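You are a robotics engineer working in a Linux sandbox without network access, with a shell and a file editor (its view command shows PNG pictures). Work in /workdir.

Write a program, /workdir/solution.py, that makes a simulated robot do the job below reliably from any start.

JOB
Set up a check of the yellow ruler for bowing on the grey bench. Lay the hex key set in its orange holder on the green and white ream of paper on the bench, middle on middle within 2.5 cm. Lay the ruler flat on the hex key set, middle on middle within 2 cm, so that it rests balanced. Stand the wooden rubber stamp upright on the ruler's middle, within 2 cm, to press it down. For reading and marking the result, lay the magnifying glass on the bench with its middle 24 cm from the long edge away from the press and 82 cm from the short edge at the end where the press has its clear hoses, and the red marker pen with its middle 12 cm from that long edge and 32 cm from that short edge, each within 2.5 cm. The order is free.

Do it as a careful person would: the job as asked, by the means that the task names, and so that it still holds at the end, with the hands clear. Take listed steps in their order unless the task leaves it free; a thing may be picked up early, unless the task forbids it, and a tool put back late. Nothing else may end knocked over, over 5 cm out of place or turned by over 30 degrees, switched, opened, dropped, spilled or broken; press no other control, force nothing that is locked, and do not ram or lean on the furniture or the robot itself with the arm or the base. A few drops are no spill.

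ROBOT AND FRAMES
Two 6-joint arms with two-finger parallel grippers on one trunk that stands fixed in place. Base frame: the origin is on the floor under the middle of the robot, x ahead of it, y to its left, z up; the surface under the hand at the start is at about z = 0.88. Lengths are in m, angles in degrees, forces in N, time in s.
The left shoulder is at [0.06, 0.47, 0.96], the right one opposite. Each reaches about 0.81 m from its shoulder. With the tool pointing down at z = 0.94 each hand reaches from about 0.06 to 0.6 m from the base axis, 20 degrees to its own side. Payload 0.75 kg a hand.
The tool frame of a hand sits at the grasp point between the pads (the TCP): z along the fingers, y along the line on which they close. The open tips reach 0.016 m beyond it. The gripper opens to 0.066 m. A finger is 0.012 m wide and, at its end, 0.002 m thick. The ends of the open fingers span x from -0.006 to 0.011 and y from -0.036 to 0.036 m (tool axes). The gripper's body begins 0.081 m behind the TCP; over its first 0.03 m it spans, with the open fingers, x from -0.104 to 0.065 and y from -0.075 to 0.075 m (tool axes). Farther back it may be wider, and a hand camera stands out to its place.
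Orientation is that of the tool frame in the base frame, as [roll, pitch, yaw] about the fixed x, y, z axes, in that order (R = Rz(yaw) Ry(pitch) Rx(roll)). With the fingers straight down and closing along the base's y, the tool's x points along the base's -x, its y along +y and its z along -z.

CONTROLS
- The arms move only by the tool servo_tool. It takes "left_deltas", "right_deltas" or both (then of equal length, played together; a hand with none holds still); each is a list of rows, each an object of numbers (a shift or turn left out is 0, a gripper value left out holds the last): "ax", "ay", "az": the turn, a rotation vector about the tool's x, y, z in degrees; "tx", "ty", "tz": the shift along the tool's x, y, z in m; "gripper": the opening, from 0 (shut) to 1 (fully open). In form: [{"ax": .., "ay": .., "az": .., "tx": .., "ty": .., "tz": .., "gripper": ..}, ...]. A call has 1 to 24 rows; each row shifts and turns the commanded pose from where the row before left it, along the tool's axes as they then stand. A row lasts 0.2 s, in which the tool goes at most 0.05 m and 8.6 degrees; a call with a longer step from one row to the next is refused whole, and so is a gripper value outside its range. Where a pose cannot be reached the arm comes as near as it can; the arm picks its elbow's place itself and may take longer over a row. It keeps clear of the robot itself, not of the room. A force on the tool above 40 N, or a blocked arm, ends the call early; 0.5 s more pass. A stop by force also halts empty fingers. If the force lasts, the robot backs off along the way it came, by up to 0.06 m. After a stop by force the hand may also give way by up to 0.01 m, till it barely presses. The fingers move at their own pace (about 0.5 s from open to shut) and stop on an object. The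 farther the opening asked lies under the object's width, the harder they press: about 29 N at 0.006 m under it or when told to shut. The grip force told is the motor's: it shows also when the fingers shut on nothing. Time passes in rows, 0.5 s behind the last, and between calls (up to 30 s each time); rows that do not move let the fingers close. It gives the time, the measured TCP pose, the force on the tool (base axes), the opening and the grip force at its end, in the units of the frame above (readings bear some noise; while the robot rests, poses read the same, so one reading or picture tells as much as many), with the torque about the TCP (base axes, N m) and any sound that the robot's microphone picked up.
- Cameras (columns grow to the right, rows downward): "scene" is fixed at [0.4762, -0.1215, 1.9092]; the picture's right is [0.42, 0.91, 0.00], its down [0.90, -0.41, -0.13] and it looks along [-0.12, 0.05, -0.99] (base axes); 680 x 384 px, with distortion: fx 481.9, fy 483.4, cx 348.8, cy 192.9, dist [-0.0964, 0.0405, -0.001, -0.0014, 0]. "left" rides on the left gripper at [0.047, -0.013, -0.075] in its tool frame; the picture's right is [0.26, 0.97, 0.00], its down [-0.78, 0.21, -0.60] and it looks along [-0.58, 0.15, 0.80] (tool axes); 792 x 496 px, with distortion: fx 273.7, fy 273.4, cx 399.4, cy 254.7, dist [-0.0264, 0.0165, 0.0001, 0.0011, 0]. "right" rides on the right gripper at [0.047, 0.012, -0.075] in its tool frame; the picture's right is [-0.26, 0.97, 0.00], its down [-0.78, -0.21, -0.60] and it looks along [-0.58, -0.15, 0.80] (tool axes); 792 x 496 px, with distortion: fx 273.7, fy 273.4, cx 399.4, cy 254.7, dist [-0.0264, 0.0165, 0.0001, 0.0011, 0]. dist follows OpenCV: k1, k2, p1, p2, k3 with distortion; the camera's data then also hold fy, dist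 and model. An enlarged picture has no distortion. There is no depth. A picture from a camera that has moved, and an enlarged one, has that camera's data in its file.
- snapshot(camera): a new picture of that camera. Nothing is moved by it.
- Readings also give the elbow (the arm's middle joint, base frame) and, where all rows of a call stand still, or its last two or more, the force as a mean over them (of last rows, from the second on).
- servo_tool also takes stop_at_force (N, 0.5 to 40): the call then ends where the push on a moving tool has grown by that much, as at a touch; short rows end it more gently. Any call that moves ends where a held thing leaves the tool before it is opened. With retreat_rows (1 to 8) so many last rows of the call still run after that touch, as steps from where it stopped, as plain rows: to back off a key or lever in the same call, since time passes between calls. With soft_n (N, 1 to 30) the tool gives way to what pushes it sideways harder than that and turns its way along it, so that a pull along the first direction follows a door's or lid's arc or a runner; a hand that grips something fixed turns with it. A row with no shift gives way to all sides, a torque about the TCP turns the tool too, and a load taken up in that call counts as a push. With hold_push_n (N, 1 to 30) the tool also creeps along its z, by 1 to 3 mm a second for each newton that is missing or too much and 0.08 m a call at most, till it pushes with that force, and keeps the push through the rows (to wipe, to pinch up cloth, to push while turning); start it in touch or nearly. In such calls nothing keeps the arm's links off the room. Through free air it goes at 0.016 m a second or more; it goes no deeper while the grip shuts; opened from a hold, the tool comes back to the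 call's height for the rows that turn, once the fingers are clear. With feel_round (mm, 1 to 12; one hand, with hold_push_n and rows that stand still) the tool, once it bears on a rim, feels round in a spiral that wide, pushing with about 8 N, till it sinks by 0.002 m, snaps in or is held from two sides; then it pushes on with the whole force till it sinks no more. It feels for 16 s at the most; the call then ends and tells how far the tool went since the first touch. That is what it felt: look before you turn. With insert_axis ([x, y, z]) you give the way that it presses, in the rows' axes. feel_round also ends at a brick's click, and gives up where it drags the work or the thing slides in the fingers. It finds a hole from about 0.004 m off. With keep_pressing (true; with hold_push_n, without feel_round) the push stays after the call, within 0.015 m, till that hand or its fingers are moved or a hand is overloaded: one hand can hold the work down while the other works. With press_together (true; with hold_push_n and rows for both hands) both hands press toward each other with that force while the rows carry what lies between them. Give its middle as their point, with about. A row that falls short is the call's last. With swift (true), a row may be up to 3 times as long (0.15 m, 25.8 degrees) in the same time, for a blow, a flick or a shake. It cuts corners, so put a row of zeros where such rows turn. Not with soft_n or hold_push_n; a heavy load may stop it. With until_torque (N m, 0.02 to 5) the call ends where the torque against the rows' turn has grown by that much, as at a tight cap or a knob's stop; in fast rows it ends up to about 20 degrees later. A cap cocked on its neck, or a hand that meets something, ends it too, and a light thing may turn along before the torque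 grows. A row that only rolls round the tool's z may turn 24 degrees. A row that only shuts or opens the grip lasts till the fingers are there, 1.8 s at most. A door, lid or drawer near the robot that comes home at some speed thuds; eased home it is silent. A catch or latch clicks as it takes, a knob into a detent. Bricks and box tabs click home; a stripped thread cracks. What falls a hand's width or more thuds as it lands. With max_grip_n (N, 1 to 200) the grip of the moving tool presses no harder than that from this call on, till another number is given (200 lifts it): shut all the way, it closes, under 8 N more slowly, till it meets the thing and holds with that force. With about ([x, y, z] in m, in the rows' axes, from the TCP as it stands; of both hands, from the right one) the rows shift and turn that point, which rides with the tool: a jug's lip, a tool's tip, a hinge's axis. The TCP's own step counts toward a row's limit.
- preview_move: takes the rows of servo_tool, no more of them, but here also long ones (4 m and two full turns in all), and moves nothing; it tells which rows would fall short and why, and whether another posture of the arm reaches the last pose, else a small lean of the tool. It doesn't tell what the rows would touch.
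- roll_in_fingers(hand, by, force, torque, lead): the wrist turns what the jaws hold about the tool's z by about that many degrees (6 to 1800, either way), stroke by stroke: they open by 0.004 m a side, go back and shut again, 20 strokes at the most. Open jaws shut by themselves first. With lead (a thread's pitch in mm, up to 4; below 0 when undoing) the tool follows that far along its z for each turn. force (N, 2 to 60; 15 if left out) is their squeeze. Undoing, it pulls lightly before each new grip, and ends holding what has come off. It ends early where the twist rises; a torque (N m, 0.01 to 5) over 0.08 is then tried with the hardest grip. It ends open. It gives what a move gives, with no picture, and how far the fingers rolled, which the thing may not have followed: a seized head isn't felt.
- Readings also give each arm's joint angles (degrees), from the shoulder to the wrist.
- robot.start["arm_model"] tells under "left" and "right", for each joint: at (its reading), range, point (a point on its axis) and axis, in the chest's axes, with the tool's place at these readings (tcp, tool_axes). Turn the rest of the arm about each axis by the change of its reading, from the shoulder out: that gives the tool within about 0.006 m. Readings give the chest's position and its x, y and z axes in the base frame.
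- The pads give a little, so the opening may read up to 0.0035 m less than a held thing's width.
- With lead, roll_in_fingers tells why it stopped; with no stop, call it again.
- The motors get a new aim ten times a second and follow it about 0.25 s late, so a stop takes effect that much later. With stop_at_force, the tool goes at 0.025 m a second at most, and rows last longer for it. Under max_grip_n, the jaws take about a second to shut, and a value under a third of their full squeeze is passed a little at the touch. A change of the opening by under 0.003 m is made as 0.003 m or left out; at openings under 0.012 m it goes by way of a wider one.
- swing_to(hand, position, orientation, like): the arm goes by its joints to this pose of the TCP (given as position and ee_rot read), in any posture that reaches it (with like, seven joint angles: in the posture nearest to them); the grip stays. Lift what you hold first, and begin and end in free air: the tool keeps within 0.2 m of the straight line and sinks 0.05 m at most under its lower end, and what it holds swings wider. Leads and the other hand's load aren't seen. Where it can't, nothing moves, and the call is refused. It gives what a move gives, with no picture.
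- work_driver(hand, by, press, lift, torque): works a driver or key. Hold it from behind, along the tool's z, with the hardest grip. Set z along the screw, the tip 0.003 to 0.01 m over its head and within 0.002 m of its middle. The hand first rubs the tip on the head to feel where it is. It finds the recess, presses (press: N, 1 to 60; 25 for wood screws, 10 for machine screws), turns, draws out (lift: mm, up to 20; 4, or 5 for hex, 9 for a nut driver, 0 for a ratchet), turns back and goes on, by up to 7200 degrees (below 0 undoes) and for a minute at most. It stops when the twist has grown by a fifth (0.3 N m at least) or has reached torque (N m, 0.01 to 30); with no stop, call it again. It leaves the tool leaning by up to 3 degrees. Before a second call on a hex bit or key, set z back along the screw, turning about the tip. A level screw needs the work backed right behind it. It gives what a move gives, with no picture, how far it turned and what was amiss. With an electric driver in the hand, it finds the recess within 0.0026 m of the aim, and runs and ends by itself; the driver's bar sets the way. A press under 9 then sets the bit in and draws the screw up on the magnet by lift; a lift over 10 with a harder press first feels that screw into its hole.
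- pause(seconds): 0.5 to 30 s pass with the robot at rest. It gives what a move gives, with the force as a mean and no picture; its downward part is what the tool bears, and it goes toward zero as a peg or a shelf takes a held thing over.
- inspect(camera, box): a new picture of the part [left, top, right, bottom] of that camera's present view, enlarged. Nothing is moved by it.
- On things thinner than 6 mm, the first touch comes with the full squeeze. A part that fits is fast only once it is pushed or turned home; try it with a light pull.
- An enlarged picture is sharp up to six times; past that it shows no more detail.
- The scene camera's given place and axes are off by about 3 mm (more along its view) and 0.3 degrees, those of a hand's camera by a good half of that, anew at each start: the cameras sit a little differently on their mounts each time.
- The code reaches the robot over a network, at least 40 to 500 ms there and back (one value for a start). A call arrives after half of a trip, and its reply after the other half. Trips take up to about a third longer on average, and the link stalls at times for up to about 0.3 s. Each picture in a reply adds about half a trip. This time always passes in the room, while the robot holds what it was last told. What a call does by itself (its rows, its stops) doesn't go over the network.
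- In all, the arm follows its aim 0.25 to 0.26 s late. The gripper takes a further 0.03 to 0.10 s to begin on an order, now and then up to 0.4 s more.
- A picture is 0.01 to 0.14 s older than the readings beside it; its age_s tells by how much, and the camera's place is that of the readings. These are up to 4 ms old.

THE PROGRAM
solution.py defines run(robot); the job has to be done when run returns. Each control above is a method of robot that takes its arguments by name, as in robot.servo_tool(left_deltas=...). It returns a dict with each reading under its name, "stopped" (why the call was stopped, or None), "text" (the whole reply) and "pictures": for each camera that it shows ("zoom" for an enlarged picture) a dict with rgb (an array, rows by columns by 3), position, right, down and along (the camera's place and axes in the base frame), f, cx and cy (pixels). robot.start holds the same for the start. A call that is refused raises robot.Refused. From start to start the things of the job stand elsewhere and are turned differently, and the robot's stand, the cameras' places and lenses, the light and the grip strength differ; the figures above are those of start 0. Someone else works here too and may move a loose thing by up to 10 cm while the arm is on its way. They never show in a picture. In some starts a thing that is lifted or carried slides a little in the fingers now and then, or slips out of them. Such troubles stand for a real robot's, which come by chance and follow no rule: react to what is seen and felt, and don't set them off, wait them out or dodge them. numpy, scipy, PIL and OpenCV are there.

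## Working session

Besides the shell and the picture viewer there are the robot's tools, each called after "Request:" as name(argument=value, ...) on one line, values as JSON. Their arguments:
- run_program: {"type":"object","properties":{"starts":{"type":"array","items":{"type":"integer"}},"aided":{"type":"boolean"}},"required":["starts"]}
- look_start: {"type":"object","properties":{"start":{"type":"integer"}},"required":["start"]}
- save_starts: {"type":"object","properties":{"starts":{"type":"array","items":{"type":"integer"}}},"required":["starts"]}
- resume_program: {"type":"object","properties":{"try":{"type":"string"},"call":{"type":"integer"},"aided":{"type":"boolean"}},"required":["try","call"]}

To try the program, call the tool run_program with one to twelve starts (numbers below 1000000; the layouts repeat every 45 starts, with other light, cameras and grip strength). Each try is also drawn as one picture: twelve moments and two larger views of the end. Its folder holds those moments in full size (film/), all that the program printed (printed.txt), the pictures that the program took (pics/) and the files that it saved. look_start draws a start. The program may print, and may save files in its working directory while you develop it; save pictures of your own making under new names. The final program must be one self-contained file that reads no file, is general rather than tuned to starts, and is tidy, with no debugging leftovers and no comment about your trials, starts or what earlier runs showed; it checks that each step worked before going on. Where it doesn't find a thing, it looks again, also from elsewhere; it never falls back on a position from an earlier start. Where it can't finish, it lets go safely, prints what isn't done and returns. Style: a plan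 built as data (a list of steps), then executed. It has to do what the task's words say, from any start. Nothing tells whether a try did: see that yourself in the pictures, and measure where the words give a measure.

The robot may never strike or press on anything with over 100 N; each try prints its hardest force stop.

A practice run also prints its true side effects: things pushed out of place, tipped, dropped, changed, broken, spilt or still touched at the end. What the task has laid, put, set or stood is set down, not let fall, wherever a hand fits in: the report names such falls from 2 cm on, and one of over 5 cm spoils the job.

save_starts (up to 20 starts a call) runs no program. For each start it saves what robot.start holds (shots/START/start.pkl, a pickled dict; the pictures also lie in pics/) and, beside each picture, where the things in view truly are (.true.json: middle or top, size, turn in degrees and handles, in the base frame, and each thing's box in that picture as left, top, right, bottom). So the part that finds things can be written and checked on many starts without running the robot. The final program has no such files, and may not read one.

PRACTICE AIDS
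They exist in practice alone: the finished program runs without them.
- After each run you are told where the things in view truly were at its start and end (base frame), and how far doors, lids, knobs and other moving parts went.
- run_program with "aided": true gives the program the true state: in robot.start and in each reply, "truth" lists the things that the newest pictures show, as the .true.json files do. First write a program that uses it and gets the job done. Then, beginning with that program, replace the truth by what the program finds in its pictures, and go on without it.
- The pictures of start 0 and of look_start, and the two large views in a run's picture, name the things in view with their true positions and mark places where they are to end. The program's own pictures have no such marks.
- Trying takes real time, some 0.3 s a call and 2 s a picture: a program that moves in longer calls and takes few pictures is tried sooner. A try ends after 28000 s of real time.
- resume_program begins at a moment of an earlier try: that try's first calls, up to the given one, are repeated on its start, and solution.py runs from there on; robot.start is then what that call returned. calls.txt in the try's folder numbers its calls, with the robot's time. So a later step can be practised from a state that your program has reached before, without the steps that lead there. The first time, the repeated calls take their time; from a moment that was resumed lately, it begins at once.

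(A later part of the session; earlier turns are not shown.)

```bash
cd /workdir && cat src/d_scene.py src/e_arm.py
```

```text
# --------------------------------------------------------------------------------------- scene

CELL = 0.0025
MAP_X, MAP_Y = np.arange(0.05, 1.0, CELL), np.arange(-0.95, 0.9, CELL)
MAP = grid(MAP_X, MAP_Y, [BENCH_Z]).reshape(len(MAP_X), len(MAP_Y), 3)
CLUTTER_HEIGHT = 0.032
RESTS_ON = {RULER: (REAM, HEX), STAMP: (REAM, RULER)}


def resting_spread(shift, turn):
    """Covariance of a thing that may have slid and turned on its support."""
    return np.diag([shift, shift, 0, 0, 0, turn]) ** 2


def find_edge(view, outward, places, span, lighter):
    """The first line, going outward over the places, at which the bench's grey gives way to another grey
    (with lighter: to a lighter one) along most of the span.  Returns its outward normal's angle and its distance."""
    along = np.arange(*span, 0.004)

    def steps(angle, across, half):
        points = grid(across, along, [BENCH_Z]) @ turn_about(2, angle).T
        tones, inside = view.tones_at(points.reshape(len(across), len(along), 3))
        tones = np.array([cv2.blur(tone * gain, (5, 1)) for tone, gain in zip(tones, (2, 2, 1))])
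        inner, outer = tones[:, :-2 * half], tones[:, 2 * half:]
        grey = (np.abs(inner[:2]).max(0) < 0.14) & (np.abs(inner[2]) < 0.4) & (np.abs(outer[:2]).max(0) < 0.4)
        if lighter:
            grey &= (outer[2] > inner[2]) & (np.abs(outer[:2]).max(0) < 0.2)
        return across[half:-half], np.linalg.norm(outer - inner, axis=0) * grey, inside[:-2 * half] & inside[2 * half:]

    lines = []
    for angle in outward + DEG * np.arange(-6, 6.1, 0.5):
        across, change, shown = steps(angle, np.arange(*places, CELL), 2)
        lines += [(np.percentile(row[seen], 40), np.minimum(row[seen], 0.15).sum(), angle, place)
                  for row, seen, place in zip(change, shown, across) if seen.sum() > 25]
    lines = np.array([line[1:] for line in lines if line[0] > 0.045])
    if not len(lines):
        raise Trouble("an edge of the bench is not to be seen")
    halfway = lines[:, 2] + (outward - lines[:, 1]) * np.mean(span)
    lines = lines[halfway < halfway.min() + 0.025]
    _, angle, distance = lines[lines[:, 0].argmax()]
    across, change, shown = steps(angle, distance + np.arange(-0.009, 0.009, 0.0005), 4)
    usable = shown.all(0) & (change.max(0) > 0.03) & (change.max(0) < 0.6)
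    found, along = across[change.argmax(0)][usable], along[usable]
    line = np.array([0, distance])
    for width in (0.004, 0.002, 0.001, 0.001) if usable.sum() > 15 else ():
        line = np.polyfit(along, found, 1, w=1 / (1 + ((found - np.polyval(line, along)) / width) ** 2))
    return angle - np.arctan(line[0]), line[1]


def templates(shape, rest, yaw):
    """Per tint, a map of the thing from above: plus just inside its outline, minus just outside."""
    half = int(np.linalg.norm(shape.size) / 2 / CELL) + 6
    masks = {}
    for part in shape.seen:
        cells = (part.corners @ (turn_about(2, yaw) @ rest).T)[:, 1::-1] / CELL + half
        cells = (cells * 16).round().astype(np.int32)
        mask = masks.setdefault(part.tint, np.zeros((2 * half + 1, 2 * half + 1), np.uint8))
        cv2.fillPoly(mask, [cv2.convexHull(cells)], 1, shift=4)
    maps = {}
    for tint, mask in masks.items():
        inner = mask - cv2.erode(mask, np.ones((5, 5)))
        outer = cv2.dilate(mask, np.ones((9, 9))) - cv2.dilate(mask, np.ones((3, 3)))
        maps[tint] = (inner / inner.sum() - outer / outer.sum()).astype(np.float32) / len(masks)
    return maps


class Scene:
    """What is known of the bench and of what lies on it."""

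    def __init__(self, robot):
        self.robot = robot
        self.things, self.cards, self.clutter = {}, [], []
        self.unsure = set()
        self.view = self.edges = self.camera = None

    def look(self, blockers=()):
        self.take_view(View(self.robot.snapshot(camera="scene")["pictures"]["scene"], blockers), "scene")

    def take_view(self, view, camera):
        view.balance(self.on_bench, self.others())
        self.view, self.camera = view, camera

    def on_bench(self, points):
        """Whether the points are well inside the bench's edges; till those are known, whether they lie ahead."""
        if self.edges is None:
            return (np.abs(points[..., :2] - (0.6, -0.15)) < (0.25, 0.5)).all(-1)
        return ((self.from_edges(points) > 0.01) & (self.from_edges(points) < (0.66, 1.5))).all(-1)

    def zoom(self, points):
        """An enlarged view round those points, with the colours taken over from the whole view."""
        if self.camera != "scene":
            return self.view
        pixels = self.view.project(points)[0]
        margin = 0.05 * self.view.focal[0] / (self.view.eye[2] - BENCH_Z)
        low = np.clip(pixels.min(0) - margin, 0, self.view.size - 40)
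        high = np.clip(pixels.max(0) + margin, low + 40, self.view.size)
        reply = self.robot.inspect(camera="scene", box=[int(v) for v in (*low, *high)])
        view = View(reply["pictures"]["zoom"], self.view.blockers)
        (near, shown), (far, also) = view.project(MAP[::2, ::2]), self.view.project(MAP[::2, ::2])
        ratios = (view.colours(near) + 1)[shown & also] / (self.view.colours(far) + 1)[shown & also]
        view.grey = self.view.grey * (np.median(ratios, 0) if len(ratios) else 1)
        return view

    def measure_bench(self):
        """The robot stands at the long edge away from the press, whose hoses are at the left end."""
        near = find_edge(self.view, np.pi, (-0.45, -0.1), (-0.4, 0.9), False)
        left = find_edge(self.view, near[0] - np.pi / 2, (0.25, 0.9), (near[1] - 0.6, near[1] - 0.02), True)
        if abs(near[0] - left[0] - np.pi / 2) > 2.5 * DEG:
            raise Trouble("the bench's edges as seen are not square")
        self.edges = np.array([(np.cos(angle), np.sin(angle), distance) for angle, distance in (near, left)])
        self.view.balance(self.on_bench, self.others())

    def from_edges(self, points):
        """Distances from the long and from the short edge."""
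        return self.edges[:, 2] - points[..., :2] @ self.edges[:, :2].T

    def bench_place(self, from_long, from_short):
        return np.linalg.solve(self.edges[:, :2], self.edges[:, 2] - (from_long, from_short))

    def others(self, name=None):
        return [thing for key, thing in self.things.items() if key != name] + self.clutter

    def support_under(self, name, place):
        """Heights that the thing could rest at there, the likeliest first."""
        heights = [thing.top() for key, thing in self.things.items() if key in RESTS_ON.get(name, (REAM,))
                   and key != name and thing.distance(np.array([[*place[:2], thing.pose[2, 3]]]))[0] < 0.012]
        return sorted(heights, reverse=True) or [BENCH_Z]

    def guesses(self, name):
        """Rough poses at which the thing's colours show in the whole view, the best first."""
        shape = SHAPES[name]
        tones, inside = self.view.tones_at(MAP)
        on_bench = inside & (self.from_edges(MAP) > (-0.12 if name == RULER else -0.05, -0.05)).all(-1)
        fits = {part.tint: (TINTS[part.tint](*tones) * on_bench).astype(np.float32) for part in shape.seen}
        best, best_yaw = np.full(MAP.shape[:2], -1.0), np.zeros(MAP.shape[:2])
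        step = 4 if name == RULER else 10
        for yaw in DEG * np.arange(0, 360 if name in (REAM, GLASS, MARKER) else 180, step):
            score = sum(cv2.filter2D(fits[tint], -1, kernel, borderType=cv2.BORDER_CONSTANT)
                        for tint, kernel in templates(shape, np.eye(3), yaw).items())
            best_yaw[score > best], best = yaw, np.maximum(best, score)
        best[(self.from_edges(MAP) < -0.01).any(-1) | (self.from_edges(MAP)[..., 0] > 0.6)] = -1
        for _ in range(3):
            cell = np.unravel_index(best.argmax(), best.shape)
            if best[cell] < 0.12:
                return
            ray = (MAP[cell] - self.view.eye) / (BENCH_Z - self.view.eye[2])
            heights = {height for level in (0, 0.06, 0.1) for height in
                       self.support_under(name, MAP[cell] + ray * level)[:1]}
            for support in sorted(heights, reverse=True):
                seen_at = support + (shape.size[2] if name == REAM else shape.size[2] / 2)
                x, y, _ = MAP[cell] + ray * (seen_at - BENCH_Z)
                yield shape.lying_at(x, y, best_yaw[cell], support)
            best[np.linalg.norm(MAP - MAP[cell], axis=-1) < 0.05] = -1

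    def refine(self, name, pose):
        """Fits the thing in an enlarged view.  Returns the share of its outline that agrees, and the thing."""
        shape, others = SHAPES[name], self.others(name)
        view = self.zoom(apply(pose, shape.corners))
        reach = int(0.012 * view.focal[0] / (view.eye[2] - BENCH_Z))
        best = (0.0, None)
        for turn in (0, 45, 90, 135) if name == STAMP else (0,):
            thing = Thing(shape, twisted(pose, np.r_[0, 0, 0, 0, 0, turn * DEG]))
            share = fit_thing(view, thing, others, resting_spread(0.02, 0.3), reach)
            rests = np.isclose(self.support_under(name, thing.pose[:3, 3]), thing.bottom(), atol=0.005).any()
            if rests and apart(thing.pose, pose) < 0.03:
                best = max(best, (share, thing), key=lambda pair: pair[0])
        return best

    def confirm(self, name):
        """Looks for the thing where it was last, and forgets it if it isn't there."""
        share = agreement(self.view, self.things[name], self.others(name))
        if share is not None:
            share, self.things[name] = self.refine(name, self.things[name].pose)
        if name in self.unsure if share is None else share < 0.55:
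            del self.things[name]
        self.unsure.discard(name)

    def search(self, name):
        """Looks for the thing all over the view."""
        best = 0.58
        for pose in self.guesses(name):
            share, thing = self.refine(name, pose)
            if share > best and all(other.distance(apply(thing.pose, thing.shape.skin)).min() > -0.005
                                    for key, other in self.things.items() if key != name):
                best, self.things[name] = share, thing
                if best > 0.85:
                    break

    def has_moved(self, name):
        """Whether the view should show the thing where it was, but doesn't, even when enlarged."""
        thing = self.things[name]
        share = agreement(self.view, thing, self.others(name))
        if share is None or share > 0.6:
            return False
        share, found = self.refine(name, thing.pose)
        return share < 0.4 or apart(found.pose, thing.pose) > 0.008

    def lying_on(self, name):
        """The things that rest on that one."""
        base = self.things[name]
        return [key for key, thing in self.things.items() if key != name and abs(thing.bottom() - base.top()) < 0.0035
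                and base.distance(np.array([[*thing.pose[:2, 3], base.pose[2, 3]]]))[0] < 0.012]

    def patches(self, view, tint, least_area):
        """The corners of the patches of that tint on the bench, apart from the things of the job."""
        tones, inside = view.tones_at(MAP)
        hidden = np.zeros(inside.shape, np.uint8)
        for thing in self.things.values():
            hidden[::2, ::2] |= thing.hides(view.eye, MAP[::2, ::2].reshape(-1, 3)).reshape(hidden[::2, ::2].shape)
        mask = (TINTS[tint](*tones) > 0.5) & inside & self.on_bench(MAP) & (cv2.dilate(hidden, np.ones((7, 7))) == 0)
        for border in cv2.findContours(mask.astype(np.uint8), cv2.RETR_EXTERNAL, cv2.CHAIN_APPROX_SIMPLE)[0]:
            hull = cv2.approxPolyDP(cv2.convexHull(border), 1.5, True)[:, 0]
            if cv2.contourArea(hull) * CELL ** 2 > least_area:
                yield MAP[hull[:, 1], hull[:, 0], :2]

    def find_clutter(self, view):
        """Dark things that aren't of the job, such as the tray, are in the way."""
        for corners in self.patches(view, "dark", 0.002):
            prism = np.vstack([np.c_[corners, np.full(len(corners), z)] for z in (0, CLUTTER_HEIGHT)])
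            self.clutter.append(Thing(Shape((0, 0, 0), [Solid(prism)]), pose_of(BENCH_Z * UP)))

    def find_cards(self):
        """The sides of the cards on the bench serve as landmarks for the hand cameras."""
        for tint in ("blue", "yellow"):
            for corners in self.patches(self.view, tint, 0.005):
                self.add_card(tint, corners)

    def add_card(self, tint, corners):
        (x, y), size, yaw = cv2.minAreaRect(corners.astype(np.float32))
        half, pose = np.array(size) / 2, pose_of((x, y, BENCH_Z), turn_about(2, yaw * DEG))
        signs = np.array([(-1, -1), (1, -1), (1, 1), (-1, 1), (-1, -1)])
        view = self.zoom(apply(pose, np.c_[signs * half, np.zeros(5)]))
        for first, second in zip(signs, signs[1:]):
            side = Thing(Shape((*size, 0), [], [Patch(np.array([first, second]) * half, 0.0005, tint)]), pose)
            if fit_thing(view, side, self.others(), resting_spread(0.005, 0.03), 12) > 0.8:
                self.cards.append(side)


# ---------------------------------------------------------------------------------------- arms

UPPER_ARM, FOREARM, HAND, CRANK = 0.30594, 0.3, 0.1997, np.arctan2(0.06, 0.3)
JOINT_RANGE = DEG * np.array([(-170, -100, 25, -160, 14, -168), (170, 66, 165, 160, 121, 168)])
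FRICTION_LAG = DEG * np.array([0.11, 0.85, 0.32, 0.11, 0.15, 0.15])
SAG_PER_TORQUE = DEG * np.array([0, 0.2, 0.05, 1.1, 1.0, 0])
# Expected sizes of what sets the true tool apart from its readings: joint offsets, flex under the arm's weight,
# a twist of the hand, a shift of the shoulder, and a rest that holds only near the posture where it was seen.
ERROR_SIZES = np.r_[[2.2 * DEG] * 6, DEG * np.array([0.1, 0.5, 1.0, 1.0]), [0.003] * 3, [0.4 * DEG] * 3,
                    [0.007] * 3, [0.0025] * 3, [0.4 * DEG] * 3]


def tool_turn(yaw, lean):
    """Fingers down, then leaning forward by lean, then turned about the vertical by yaw."""
    return turn_about(2, yaw) @ turn_about(1, np.pi - lean)


def in_range(joints):
    return ((joints > JOINT_RANGE[0]) & (joints < JOINT_RANGE[1])).all(-1)


class Kinematics:
    """One arm's geometry, and what has been learnt of its errors.  Joints are always as they are read."""

    def __init__(self, side):
        self.shoulder = np.array([0.06, 0.47 * side, 0.96])
        self.errors, self.spread = np.zeros(len(ERROR_SIZES)), np.diag(ERROR_SIZES ** 2)
        self.seen_at, self.calibrated = np.zeros(6), False

    def chain(self, joints):
        """The tool's pose as it is read, each joint's axis, and a point on each axis."""
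        turn, lift, bend, roll, pitch, spin = np.moveaxis(joints, -1, 0)
        base = turn_about(2, turn)
        elbow = self.shoulder + UPPER_ARM * (base @ turn_about(1, lift + CRANK))[..., 2]
        forearm = base @ turn_about(1, lift + bend) @ turn_about(2, roll)
        wrist = elbow + FOREARM * forearm[..., 2]
        tool = forearm @ turn_about(1, pitch) @ turn_about(2, spin)
        shoulder = np.broadcast_to(self.shoulder, elbow.shape)
        axes = np.stack([base[..., 2], base[..., 1], base[..., 1], forearm[..., 2], forearm[..., 1], tool[..., 2]], -2)
        return (pose_of(wrist + HAND * tool[..., 2], tool), axes,
                np.stack([shoulder, shoulder, elbow, wrist, wrist, wrist], -2))

    def solve(self, pose):
        """The joints at which the tool is read at this pose; the elbow comes out straight where it is too far."""
        x, y, z = np.moveaxis(pose[..., :3, 3] - HAND * pose[..., :3, 2] - self.shoulder, -1, 0)
        turn = np.arctan2(y, x)
        cosine = (x * x + y * y + z * z - UPPER_ARM ** 2 - FOREARM ** 2) / (2 * UPPER_ARM * FOREARM)
        bend = np.arccos(np.clip(cosine, -1, 1))
        lift = np.arctan2(np.hypot(x, y), z) - np.arctan2(FOREARM * np.sin(bend), UPPER_ARM + FOREARM * np.cos(bend))
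        rest = turn_about(1, -lift - bend) @ turn_about(2, -turn) @ pose[..., :3, :3]
        return np.stack([turn, lift - CRANK, bend + CRANK, np.arctan2(rest[..., 1, 2], rest[..., 0, 2]),
                         np.arccos(np.clip(rest[..., 2, 2], -1, 1)), np.arctan2(rest[..., 2, 1], -rest[..., 2, 0])], -1)

    def weight_torques(self, joints):
        pose, axes, points = self.chain(joints)
        loads = [(7.8, points[..., 1:3, :].mean(-2), 2), (7.8, points[..., 2:4, :].mean(-2), 3),
                 (8.8, points[..., 3, :] + 0.08 * pose[..., :3, 2], 6)]
        return sum((axes * np.cross(centre[..., None, :] - points, -weight * UP)).sum(-1) * (np.arange(6) < carriers)
                   for weight, centre, carriers in loads)

    def nearness(self, joints):
        return np.exp(-np.linalg.norm(joints - self.seen_at, axis=-1) / 0.6)

    def error_effects(self, joints):
        """The tool's twist for a unit of each error."""
        pose, axes, points = self.chain(joints)
        effects = np.zeros(joints.shape[:-1] + (6, len(ERROR_SIZES)))
        effects[..., :3, :6] = np.swapaxes(np.cross(axes, pose[..., None, :3, 3] - points), -1, -2)
        effects[..., 3:, :6] = np.swapaxes(axes, -1, -2)
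        effects[..., 6:10] = effects[..., 1:5] * self.weight_torques(joints)[..., None, 1:5]
        effects[..., :3, 10:13] = effects[..., 3:, 13:16] = pose[..., :3, :3]
        effects[..., :3, 16:19] = np.eye(3)
        effects[..., 19:] = np.eye(6) * self.nearness(joints)[..., None, None]
        return effects

    def true_pose(self, joints):
        return twisted(self.chain(joints)[0], self.error_effects(joints) @ self.errors)

    def joints_for(self, pose, rounds=3):
        """The joints at which the tool truly is at this pose."""
        joints = self.solve(pose)
        for _ in range(rounds):
            joints = self.solve(twisted(pose, -self.error_effects(joints) @ self.errors))
        return joints

    def expect(self, joints, eye):
        """Readies the estimate for a look from here.  Returns how the errors move a camera at that place."""
        keep = np.r_[np.ones(19), np.full(6, self.nearness(joints))]
        self.errors, self.seen_at = keep * self.errors, joints
        self.spread = np.outer(keep, keep) * self.spread + np.diag((1.02 - keep ** 2) * (keep < 1) * ERROR_SIZES ** 2)
        lever = np.eye(6)
        lever[:3, 3:] = -cross_matrix(eye - self.chain(joints)[0][:3, 3])
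        return lever @ self.error_effects(joints)

    def learn(self, effects, twist, information):
        """Takes in that the camera was fitted by this twist, with this information matrix."""
        shared = self.spread @ effects.T
        prior = effects @ shared
        self.errors = self.errors + shared @ np.linalg.solve(prior, twist)
        self.spread = self.spread - shared @ information @ np.linalg.solve(np.eye(6) + prior @ information, shared.T)
        self.calibrated = True


class Arm(Kinematics):
    """Moves one arm so that its tool truly gets where it is sent."""

    def __init__(self, robot, hand):
        side = 1 if hand == "left" else -1
        super().__init__(side)
        self.robot, self.hand = robot, hand
        self.rest_pose = pose_of((0.10, 0.28 * side, 1.12), tool_turn(-70 * DEG * side, 0))
        self.lookouts = [pose_of((x, y * side, z), tool_turn(yaw * DEG * side, lean * DEG)) for x, y, z, yaw, lean in (
            (0.33, 0.15, 1.10, -25, -10), (0.28, 0.40, 1.14, 0, -15), (0.24, 0.10, 1.12, -60, -15))]
        self.joints = self.width = self.mount = None
        self.read(robot.start)
        self.command, self.way, self.trim = self.chain(self.joints)[0], np.zeros(6), np.zeros(6)

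    @property
    def pose(self):
        return self.true_pose(self.joints)

    def read(self, reply):
        turn = Rotation.from_euler("xyz", reply[self.hand + "_ee_rot"], degrees=True).as_matrix()
        self.joints = self.solve(pose_of(reply[self.hand + "_position"], turn))
        self.width = reply[self.hand + "_width"]

    def run_rows(self, rows):
        for first in range(0, len(rows), 24):
            reply = self.robot.servo_tool(**{self.hand + "_deltas": rows[first:first + 24]})
            self.read(reply)
            if reply["stopped"]:
                self.command, self.way, self.trim = self.chain(self.joints)[0], np.zeros(6), np.zeros(6)
                raise Trouble(f"the {self.hand} arm {reply['stopped']}")

    def follow(self, path, speed=0.03):
        """Goes along a path of joints, by at most speed metres a row, aiming ahead of friction and weight."""
        rows, last = [], self.joints
        for joints in path:
            self.way = np.where(np.abs(joints - last) > 0.03 * DEG, np.sign(joints - last), self.way)
            aim = joints + FRICTION_LAG * self.way - SAG_PER_TORQUE * self.weight_torques(joints) + self.trim
            start, twist = self.command, twist_between(self.command, self.chain(aim)[0])
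            count = int(max(np.linalg.norm(twist[:3]) / speed, np.linalg.norm(twist[3:]) / (7 * DEG))) + 1
            for part in range(count):
                step = twist.reshape(2, 3) / count @ self.command[:3, :3]
                rows.append(dict(zip(("tx", "ty", "tz", "ax", "ay", "az"), map(float, (*step[0], *step[1] / DEG)))))
                self.command = twisted(start, twist * (part + 1) / count)
            last = joints
        self.run_rows(rows + [{"tx": 0.0}])

    def line_to(self, pose, speed=0.012):
        start = self.pose
        twist = twist_between(start, pose)
        count = int(np.linalg.norm(twist[:3]) / speed) + 1
        self.follow(self.joints_for(twisted(start, np.linspace(0, twist, count + 1)[1:])))

    def sink_to(self, pose):
        """Goes down there in short stretches, so that it presses only lightly on anything that it meets."""
        start = self.pose
        twist = twist_between(start, pose)
        for part in np.linspace(0, twist, int(abs(twist[2]) / 0.012) + 2)[1:]:
            self.line_to(twisted(start, part))
            if self.pose[2, 3] > start[2, 3] + part[2] + 0.009:
                raise Trouble(f"something is in the {self.hand} hand's way down")

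    def settle_at(self, pose, within=0.0012):
        """Goes there, and corrects what the soft joints leave over."""
        joints = self.joints_for(pose)
        self.line_to(pose)
        for _ in range(4):
            twist = twist_between(self.pose, pose)
            if np.linalg.norm(twist[:3] * (1, 1, 0.6)) < within and np.linalg.norm(twist[3:]) < 0.7 * DEG:
                break
            self.trim = np.clip(self.trim + 0.7 * (joints - self.joints), -0.8 * DEG, 0.8 * DEG)
            self.follow([joints])

    def lower_till_touch(self, pose, beyond):
        """Sinks in small steps toward the pose, and at most that far beyond it, till the readings stop following.
        Returns whether they did.  A touch that comes early needs more proof."""
        step, heights = 0.002, [self.pose[2, 3] - pose[2, 3]]
        for rise in np.arange(heights[0] - step, -beyond, -step):
            self.follow([self.joints_for(shifted(pose, rise * UP))])
            heights.append(self.pose[2, 3] - pose[2, 3])
            behind = heights[-1] - rise
            if (len(heights) > 2 and heights[-3] - heights[-1] < 0.8 * step
                    and behind > np.interp(heights[-1], (0.002, 0.006), (0.003, 0.006))):
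                return True
        return False

    def ease_off(self):
        """Tells the joints to be where they are."""
        self.follow([self.joints])

    def grip(self, opening):
        self.run_rows([{"gripper": float(np.clip(opening / FULL_OPENING, 0, 1))}, {"tx": 0.0}])

    def swing_to(self, pose):
        angles = Rotation.from_matrix(pose[:3, :3]).as_euler("xyz", degrees=True)
        self.read(self.robot.swing_to(hand=self.hand, position=pose[:3, 3].tolist(), orientation=angles.tolist()))
        self.command, self.way, self.trim = pose, np.zeros(6), np.zeros(6)

    def picture(self):
        """The hand camera's view, placed where it is thought to be, with the fingers as blockers."""
        view = View(self.robot.snapshot(camera=self.hand)["pictures"][self.hand])
        if self.mount is None:
            view.pose = inverse(self.chain(self.joints)[0]) @ view.pose
            self.mount = self.measure_mount(view)
        view.pose = self.pose @ self.mount
        view.blockers = [Thing(Shape((0, 0, 0), fingers(FINGER_BULK, self.width, 0.003)), self.pose)]
        return view

    def measure_mount(self, view):
        """The camera's true pose on the hand, from how it sees the fingertips; the view is in the tool frame."""
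        view.grey = np.full(3, np.percentile(view.image.mean(-1), 65))
        tips = Thing(Shape((0.1, 0, 0), fingers(FINGER_AS_SEEN[:2], self.width, tint="dark")
                           + fingers(FINGER_AS_SEEN[1:], self.width)), np.eye(4))
        share = fit_thing(view, tips, [], np.diag([0.0017] * 3 + [0] * 3) ** 2, 16)
        return inverse(tips.pose) @ view.pose if share > 0.6 else view.pose

    def bulk(self):
        """The hand and the forearm, roughly, for what they hide from the scene camera."""
        elbow, wrist = self.chain(self.joints)[2][2:4]
        box = grid((-0.05, 0.05), (-0.05, 0.05), (-0.05, 0.05))
        hand = apply(self.pose, np.vstack([1.15 * HAND_POINTS, finger_points(FULL_OPENING)]))
        return Thing(Shape((0, 0, 0), [Solid(hand), Solid(np.vstack([box + elbow, box + wrist])),
                                       Solid(np.vstack([box + elbow, box + self.shoulder]))]), np.eye(4))
```

```bash
cd /workdir && cat src/f_planner.py
```

```text
# ------------------------------------------------------------------------------------- planning

# How each thing is taken across its long side: its width there, the height of the pinch above its middle, how
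# far the tips reach below the pinch, places along it, how far from the best one (the first) is still good, and
# by how many degrees the hand may be rolled about it to keep off a neighbour.
Grip = namedtuple("Grip", "width height depths places leeway rolls")
GRIPS = {
    HEX: Grip(0.036, 0.005, (0.009, 0.002), (0, -0.015, 0.015, -0.03, 0.03, -0.042, 0.042), 0.025, (0, -11, 11)),
    RULER: Grip(0.034, 0.0, (0.0015,), (0, *(0.015 * k for k in range(-9, 10) if k)), 0.035, (0,)),
    STAMP: Grip(0.031, 0.024, (0.011,), (0,), 1.0, (0,)),
    GLASS: Grip(0.018, 0.0, (0.009,), (0.008, 0.02, 0.035), 0.02, (0,)),
    MARKER: Grip(0.018, 0.0, (0.009,), (0, -0.03, 0.02, 0.035, -0.045, 0.05, -0.058, 0.06), 0.045, (0, -20, 20)),
}
HAND_POINTS = np.vstack([
    grid((-0.025, 0.025), np.linspace(-0.075, 0.075, 7), [-0.081]),
    grid((0.033, 0.062), (-0.028, 0, 0.028), (-0.06, -0.085)), grid([0.065], (-0.028, 0.028), [-0.11]),
    grid((-0.065, -0.104), (-0.03, 0, 0.03), [-0.081]), grid((-0.05, 0.05), (-0.04, 0.04), (-0.15, -0.2))])
Move = namedtuple("Move", "cost arm name grasp end")


def finger_points(opening):
    profile = np.array(FINGER_BULK)
    back = np.array([0, 0.008, 0.016, 0.025, 0.035, 0.045, 0.055, 0.07])
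    outer, low, high = (np.interp(back, profile[:, 0], profile[:, k]) for k in (2, 3, 4))
    return np.vstack([np.c_[x, side * (opening / 2 + outer), TIP - back] for x in (low, high) for side in (-1, 1)])


def overlap(name):
    """How far the tips reach below the thing's top."""
    return SHAPES[name].size[2] / 2 - GRIPS[name].height + GRIPS[name].depths[0]


def excess(value, scale):
    return (np.maximum(value, 0) / scale) ** 2


def room(points, things):
    """For each row of points, how far they stay from the things."""
    least = np.full(points.shape[:-2], 0.04)
    for thing in things:
        least = np.minimum(least, thing.distance(points).min(-1))
    return least


def grasps_of(name):
    """Poses of the tool in the thing's frame, and a cost for each."""
    grip = GRIPS[name]
    turns = np.arange(0, 360, 15 if name == STAMP else 180)
    leans = np.arange(-45, 66 if name == STAMP else 46, 7.5)
    place, depth, turn, lean, roll = grid(grip.places, grip.depths, DEG * turns, DEG * leans, DEG * np.array(grip.rolls)).T
    costs = (((place - grip.places[0]) / grip.leeway) ** 2 + 0.6 * (lean / (45 * DEG)) ** 2
             + excess(-lean, 40 * DEG) + 1.0 * (depth < grip.depths[0]) + 3.0 * (roll != 0))
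    depth = np.minimum(depth, SHAPES[name].size[2] / 2 + grip.height - (grip.width / 2 + 0.005) * np.abs(np.sin(roll)))
    corner = np.maximum(0.006 - depth / 2, 0) * np.clip(lean / (15 * DEG), -1, 1)
    back = (depth - (0.006 - np.abs(corner)) * np.abs(np.sin(lean))) / np.cos(lean)
    pinch = np.c_[0.002 + corner, 0 * back, TIP - back]
    poses = (pose_of(np.c_[place, 0 * place, 0 * place + grip.height], turn_about(0, roll) @ tool_turn(turn, lean))
             @ pose_of(-pinch))
    clear = room(apply(poses, HAND_POINTS), [Thing(SHAPES[name], np.eye(4))]) > 0.004
    return poses[clear], costs[clear]


def finger_room(name, tools, level, obstacles):
    """Room beside the fingers, shut on the thing, whose underside is at that level."""
    return room(apply(tools, finger_points(GRIPS[name].width)),
                [thing for thing in obstacles if thing.top() > level + 0.002])


def borne(tools, level, obstacles):
    """Whether the support at that level reaches under the fingertips, so that touching it can be felt."""
    tips = apply(tools, TIP * UP[None]) * (1, 1, 0) + (level - 0.002) * UP
    return (level < BENCH_Z + 0.003) | (room(tips, obstacles) < 0.014)


def hand_room(arm, tools, joints, obstacles):
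    """Room round the hand's body and the forearm."""
    elbow, wrist = np.moveaxis(arm.chain(joints)[2][..., 2:4, :], -2, 0)
    forearm = np.moveaxis(np.linspace(elbow, wrist, 7), 0, -2) - 0.04 * UP
    points = np.concatenate([apply(tools, HAND_POINTS), forearm], -2)
    return np.minimum(room(points, obstacles), points[..., 2].min(-1) - BENCH_Z)


def hold_costs(arm, name, grasps, poses, obstacles):
    """How awkward each grasp (rows) is with the thing at each pose (columns); infinite where it won't do."""
    tools = poses[None] @ grasps[:, None]
    costs = np.full(tools.shape[:2], np.inf)
    wrists = tools[..., :3, 3] - HAND * tools[..., :3, 2]
    near = np.linalg.norm(wrists - arm.shoulder, axis=-1) < UPPER_ARM + FOREARM + 0.02
    near[near] = (np.abs(arm.solve(tools[near]) - JOINT_RANGE.mean(0)) < np.ptp(JOINT_RANGE, axis=0) / 2 + 0.3).all(-1)
    if not near.any():
        return costs
    joints, above = (arm.joints_for(shifted(tools[near], rise * UP), 1) for rise in (0, overlap(name) + 0.015))
    reached = in_range(joints) & in_range(above)
    near[near], joints, above = reached, joints[reached], above[reached]
    levels = np.broadcast_to(apply(poses, SHAPES[name].corners)[..., 2].min(-1).round(3), near.shape)[near]
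    beside = np.zeros(len(levels))
    for level in np.unique(levels):
        these = tools[near][levels == level]
        beside[levels == level] = finger_room(name, these, level, obstacles) * borne(these, level, obstacles)
    body = hand_room(arm, tools[near], joints, obstacles)
    cost = (excess(45 * DEG - above[:, 2], 14 * DEG) + excess(30 * DEG - joints[:, 4], 15 * DEG)
            + 0.5 * (joints[:, 3] / (70 * DEG)) ** 2 + 0.5 * (joints[:, 5] / (120 * DEG)) ** 2
            + excess(0.02 - beside, 0.007) + excess(0.025 - body, 0.012))
    costs[near] = np.where((beside > 0.004) & (body > 0.005), cost, np.inf)
    return costs


def lying_costs(name, poses, obstacles):
    """How tight it is for the thing at each pose."""
    points = apply(poses, SHAPES[name].skin)
    least = np.full(len(poses), 0.04)
    for thing in obstacles:
        beside = thing.top() > points[..., 2].min(-1) + 0.002
        least[beside] = np.minimum(least[beside], room(points[beside], [thing]))
    return np.where(least > 0.003, excess(0.016 - least, 0.007), np.inf)


def best_moves(name, takings, ends, end_costs, obstacles):
    """For each end, the best move there.  takings lists arms with their grasps and what each costs to take."""
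    moves = [Move(np.inf, None, name, None, end) for end in ends]
    usable = np.flatnonzero(np.isfinite(end_costs))
    for arm, grasps, taking in takings:
        rows = np.argsort(taking)[:min(150, np.isfinite(taking).sum())]
        if len(rows) and len(usable):
            costs = taking[rows, None] + hold_costs(arm, name, grasps[rows], ends[usable], obstacles) + end_costs[usable]
            for column, row, cost in zip(usable, rows[costs.argmin(0)], costs.min(0)):
                if cost < moves[column].cost:
                    moves[column] = Move(cost, arm, name, grasps[row], ends[column])
    return moves


def onward_costs(arms, name, starts, ends, end_costs, obstacles):
    """For each start, the cost of the best move to any of the ends."""
    grasps, grasp_costs = grasps_of(name)
    best, usable = np.full(len(starts), np.inf), np.isfinite(end_costs)
    for arm in arms if usable.any() else ():
        laying = grasp_costs + (hold_costs(arm, name, grasps, ends[usable], obstacles) + end_costs[usable]).min(1)
        rows = np.argsort(laying)[:min(24, np.isfinite(laying).sum())]
        if len(rows):
            best = np.minimum(best, (laying[rows, None] + hold_costs(arm, name, grasps[rows], starts, obstacles)).min(0))
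    return best


def route(arm, goal, load, obstacles, floor):
    """Joints along a low way to the goal, or to above it where it is tight there.  The hand and its load
    (points in the tool frame) pass over the floor and over everything by a margin."""
    start, end = arm.joints, arm.joints_for(goal)
    count = int(max(apart(arm.pose, goal) / 0.015, np.abs(end - start).max() / (4 * DEG))) + 3
    points = np.vstack([load, HAND_POINTS])
    poses = arm.true_pose(np.linspace(start, end, count))
    poses[:, 2, 3] = np.linspace(arm.pose[2, 3], goal[2, 3], count)
    for _ in range(120):
        spots = apply(poses, points)
        tight = np.minimum(room(spots, obstacles), spots[..., 2].min(-1) - floor) < 0.021
        far = arm.joints_for(poses, 1)[:, 2] < JOINT_RANGE[0, 2] - 2 * DEG
        if not (tight | far).any():
            break
        tight, far = (np.convolve(flags, np.ones(5))[2:-2] > 0 for flags in (tight, far))
        poses[tight, 2, 3] += 0.004
        poses[far, :2, 3] += 0.005 * (arm.shoulder - poses[far, :3, 3] + HAND * poses[far, :3, 2])[:, :2]
    rise = twist_between(arm.pose, poses[0])
    rising = twisted(arm.pose, np.linspace(0, rise, int(rise[2] / 0.01) + 2))[1:-1]
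    path = arm.joints_for(np.array([*rising, *poses]))
    if tight.any() or np.abs(np.diff(path, axis=0)).max() > 45 * DEG:
        raise Trouble(f"there is no free way for the {arm.hand} hand")
    return path
```

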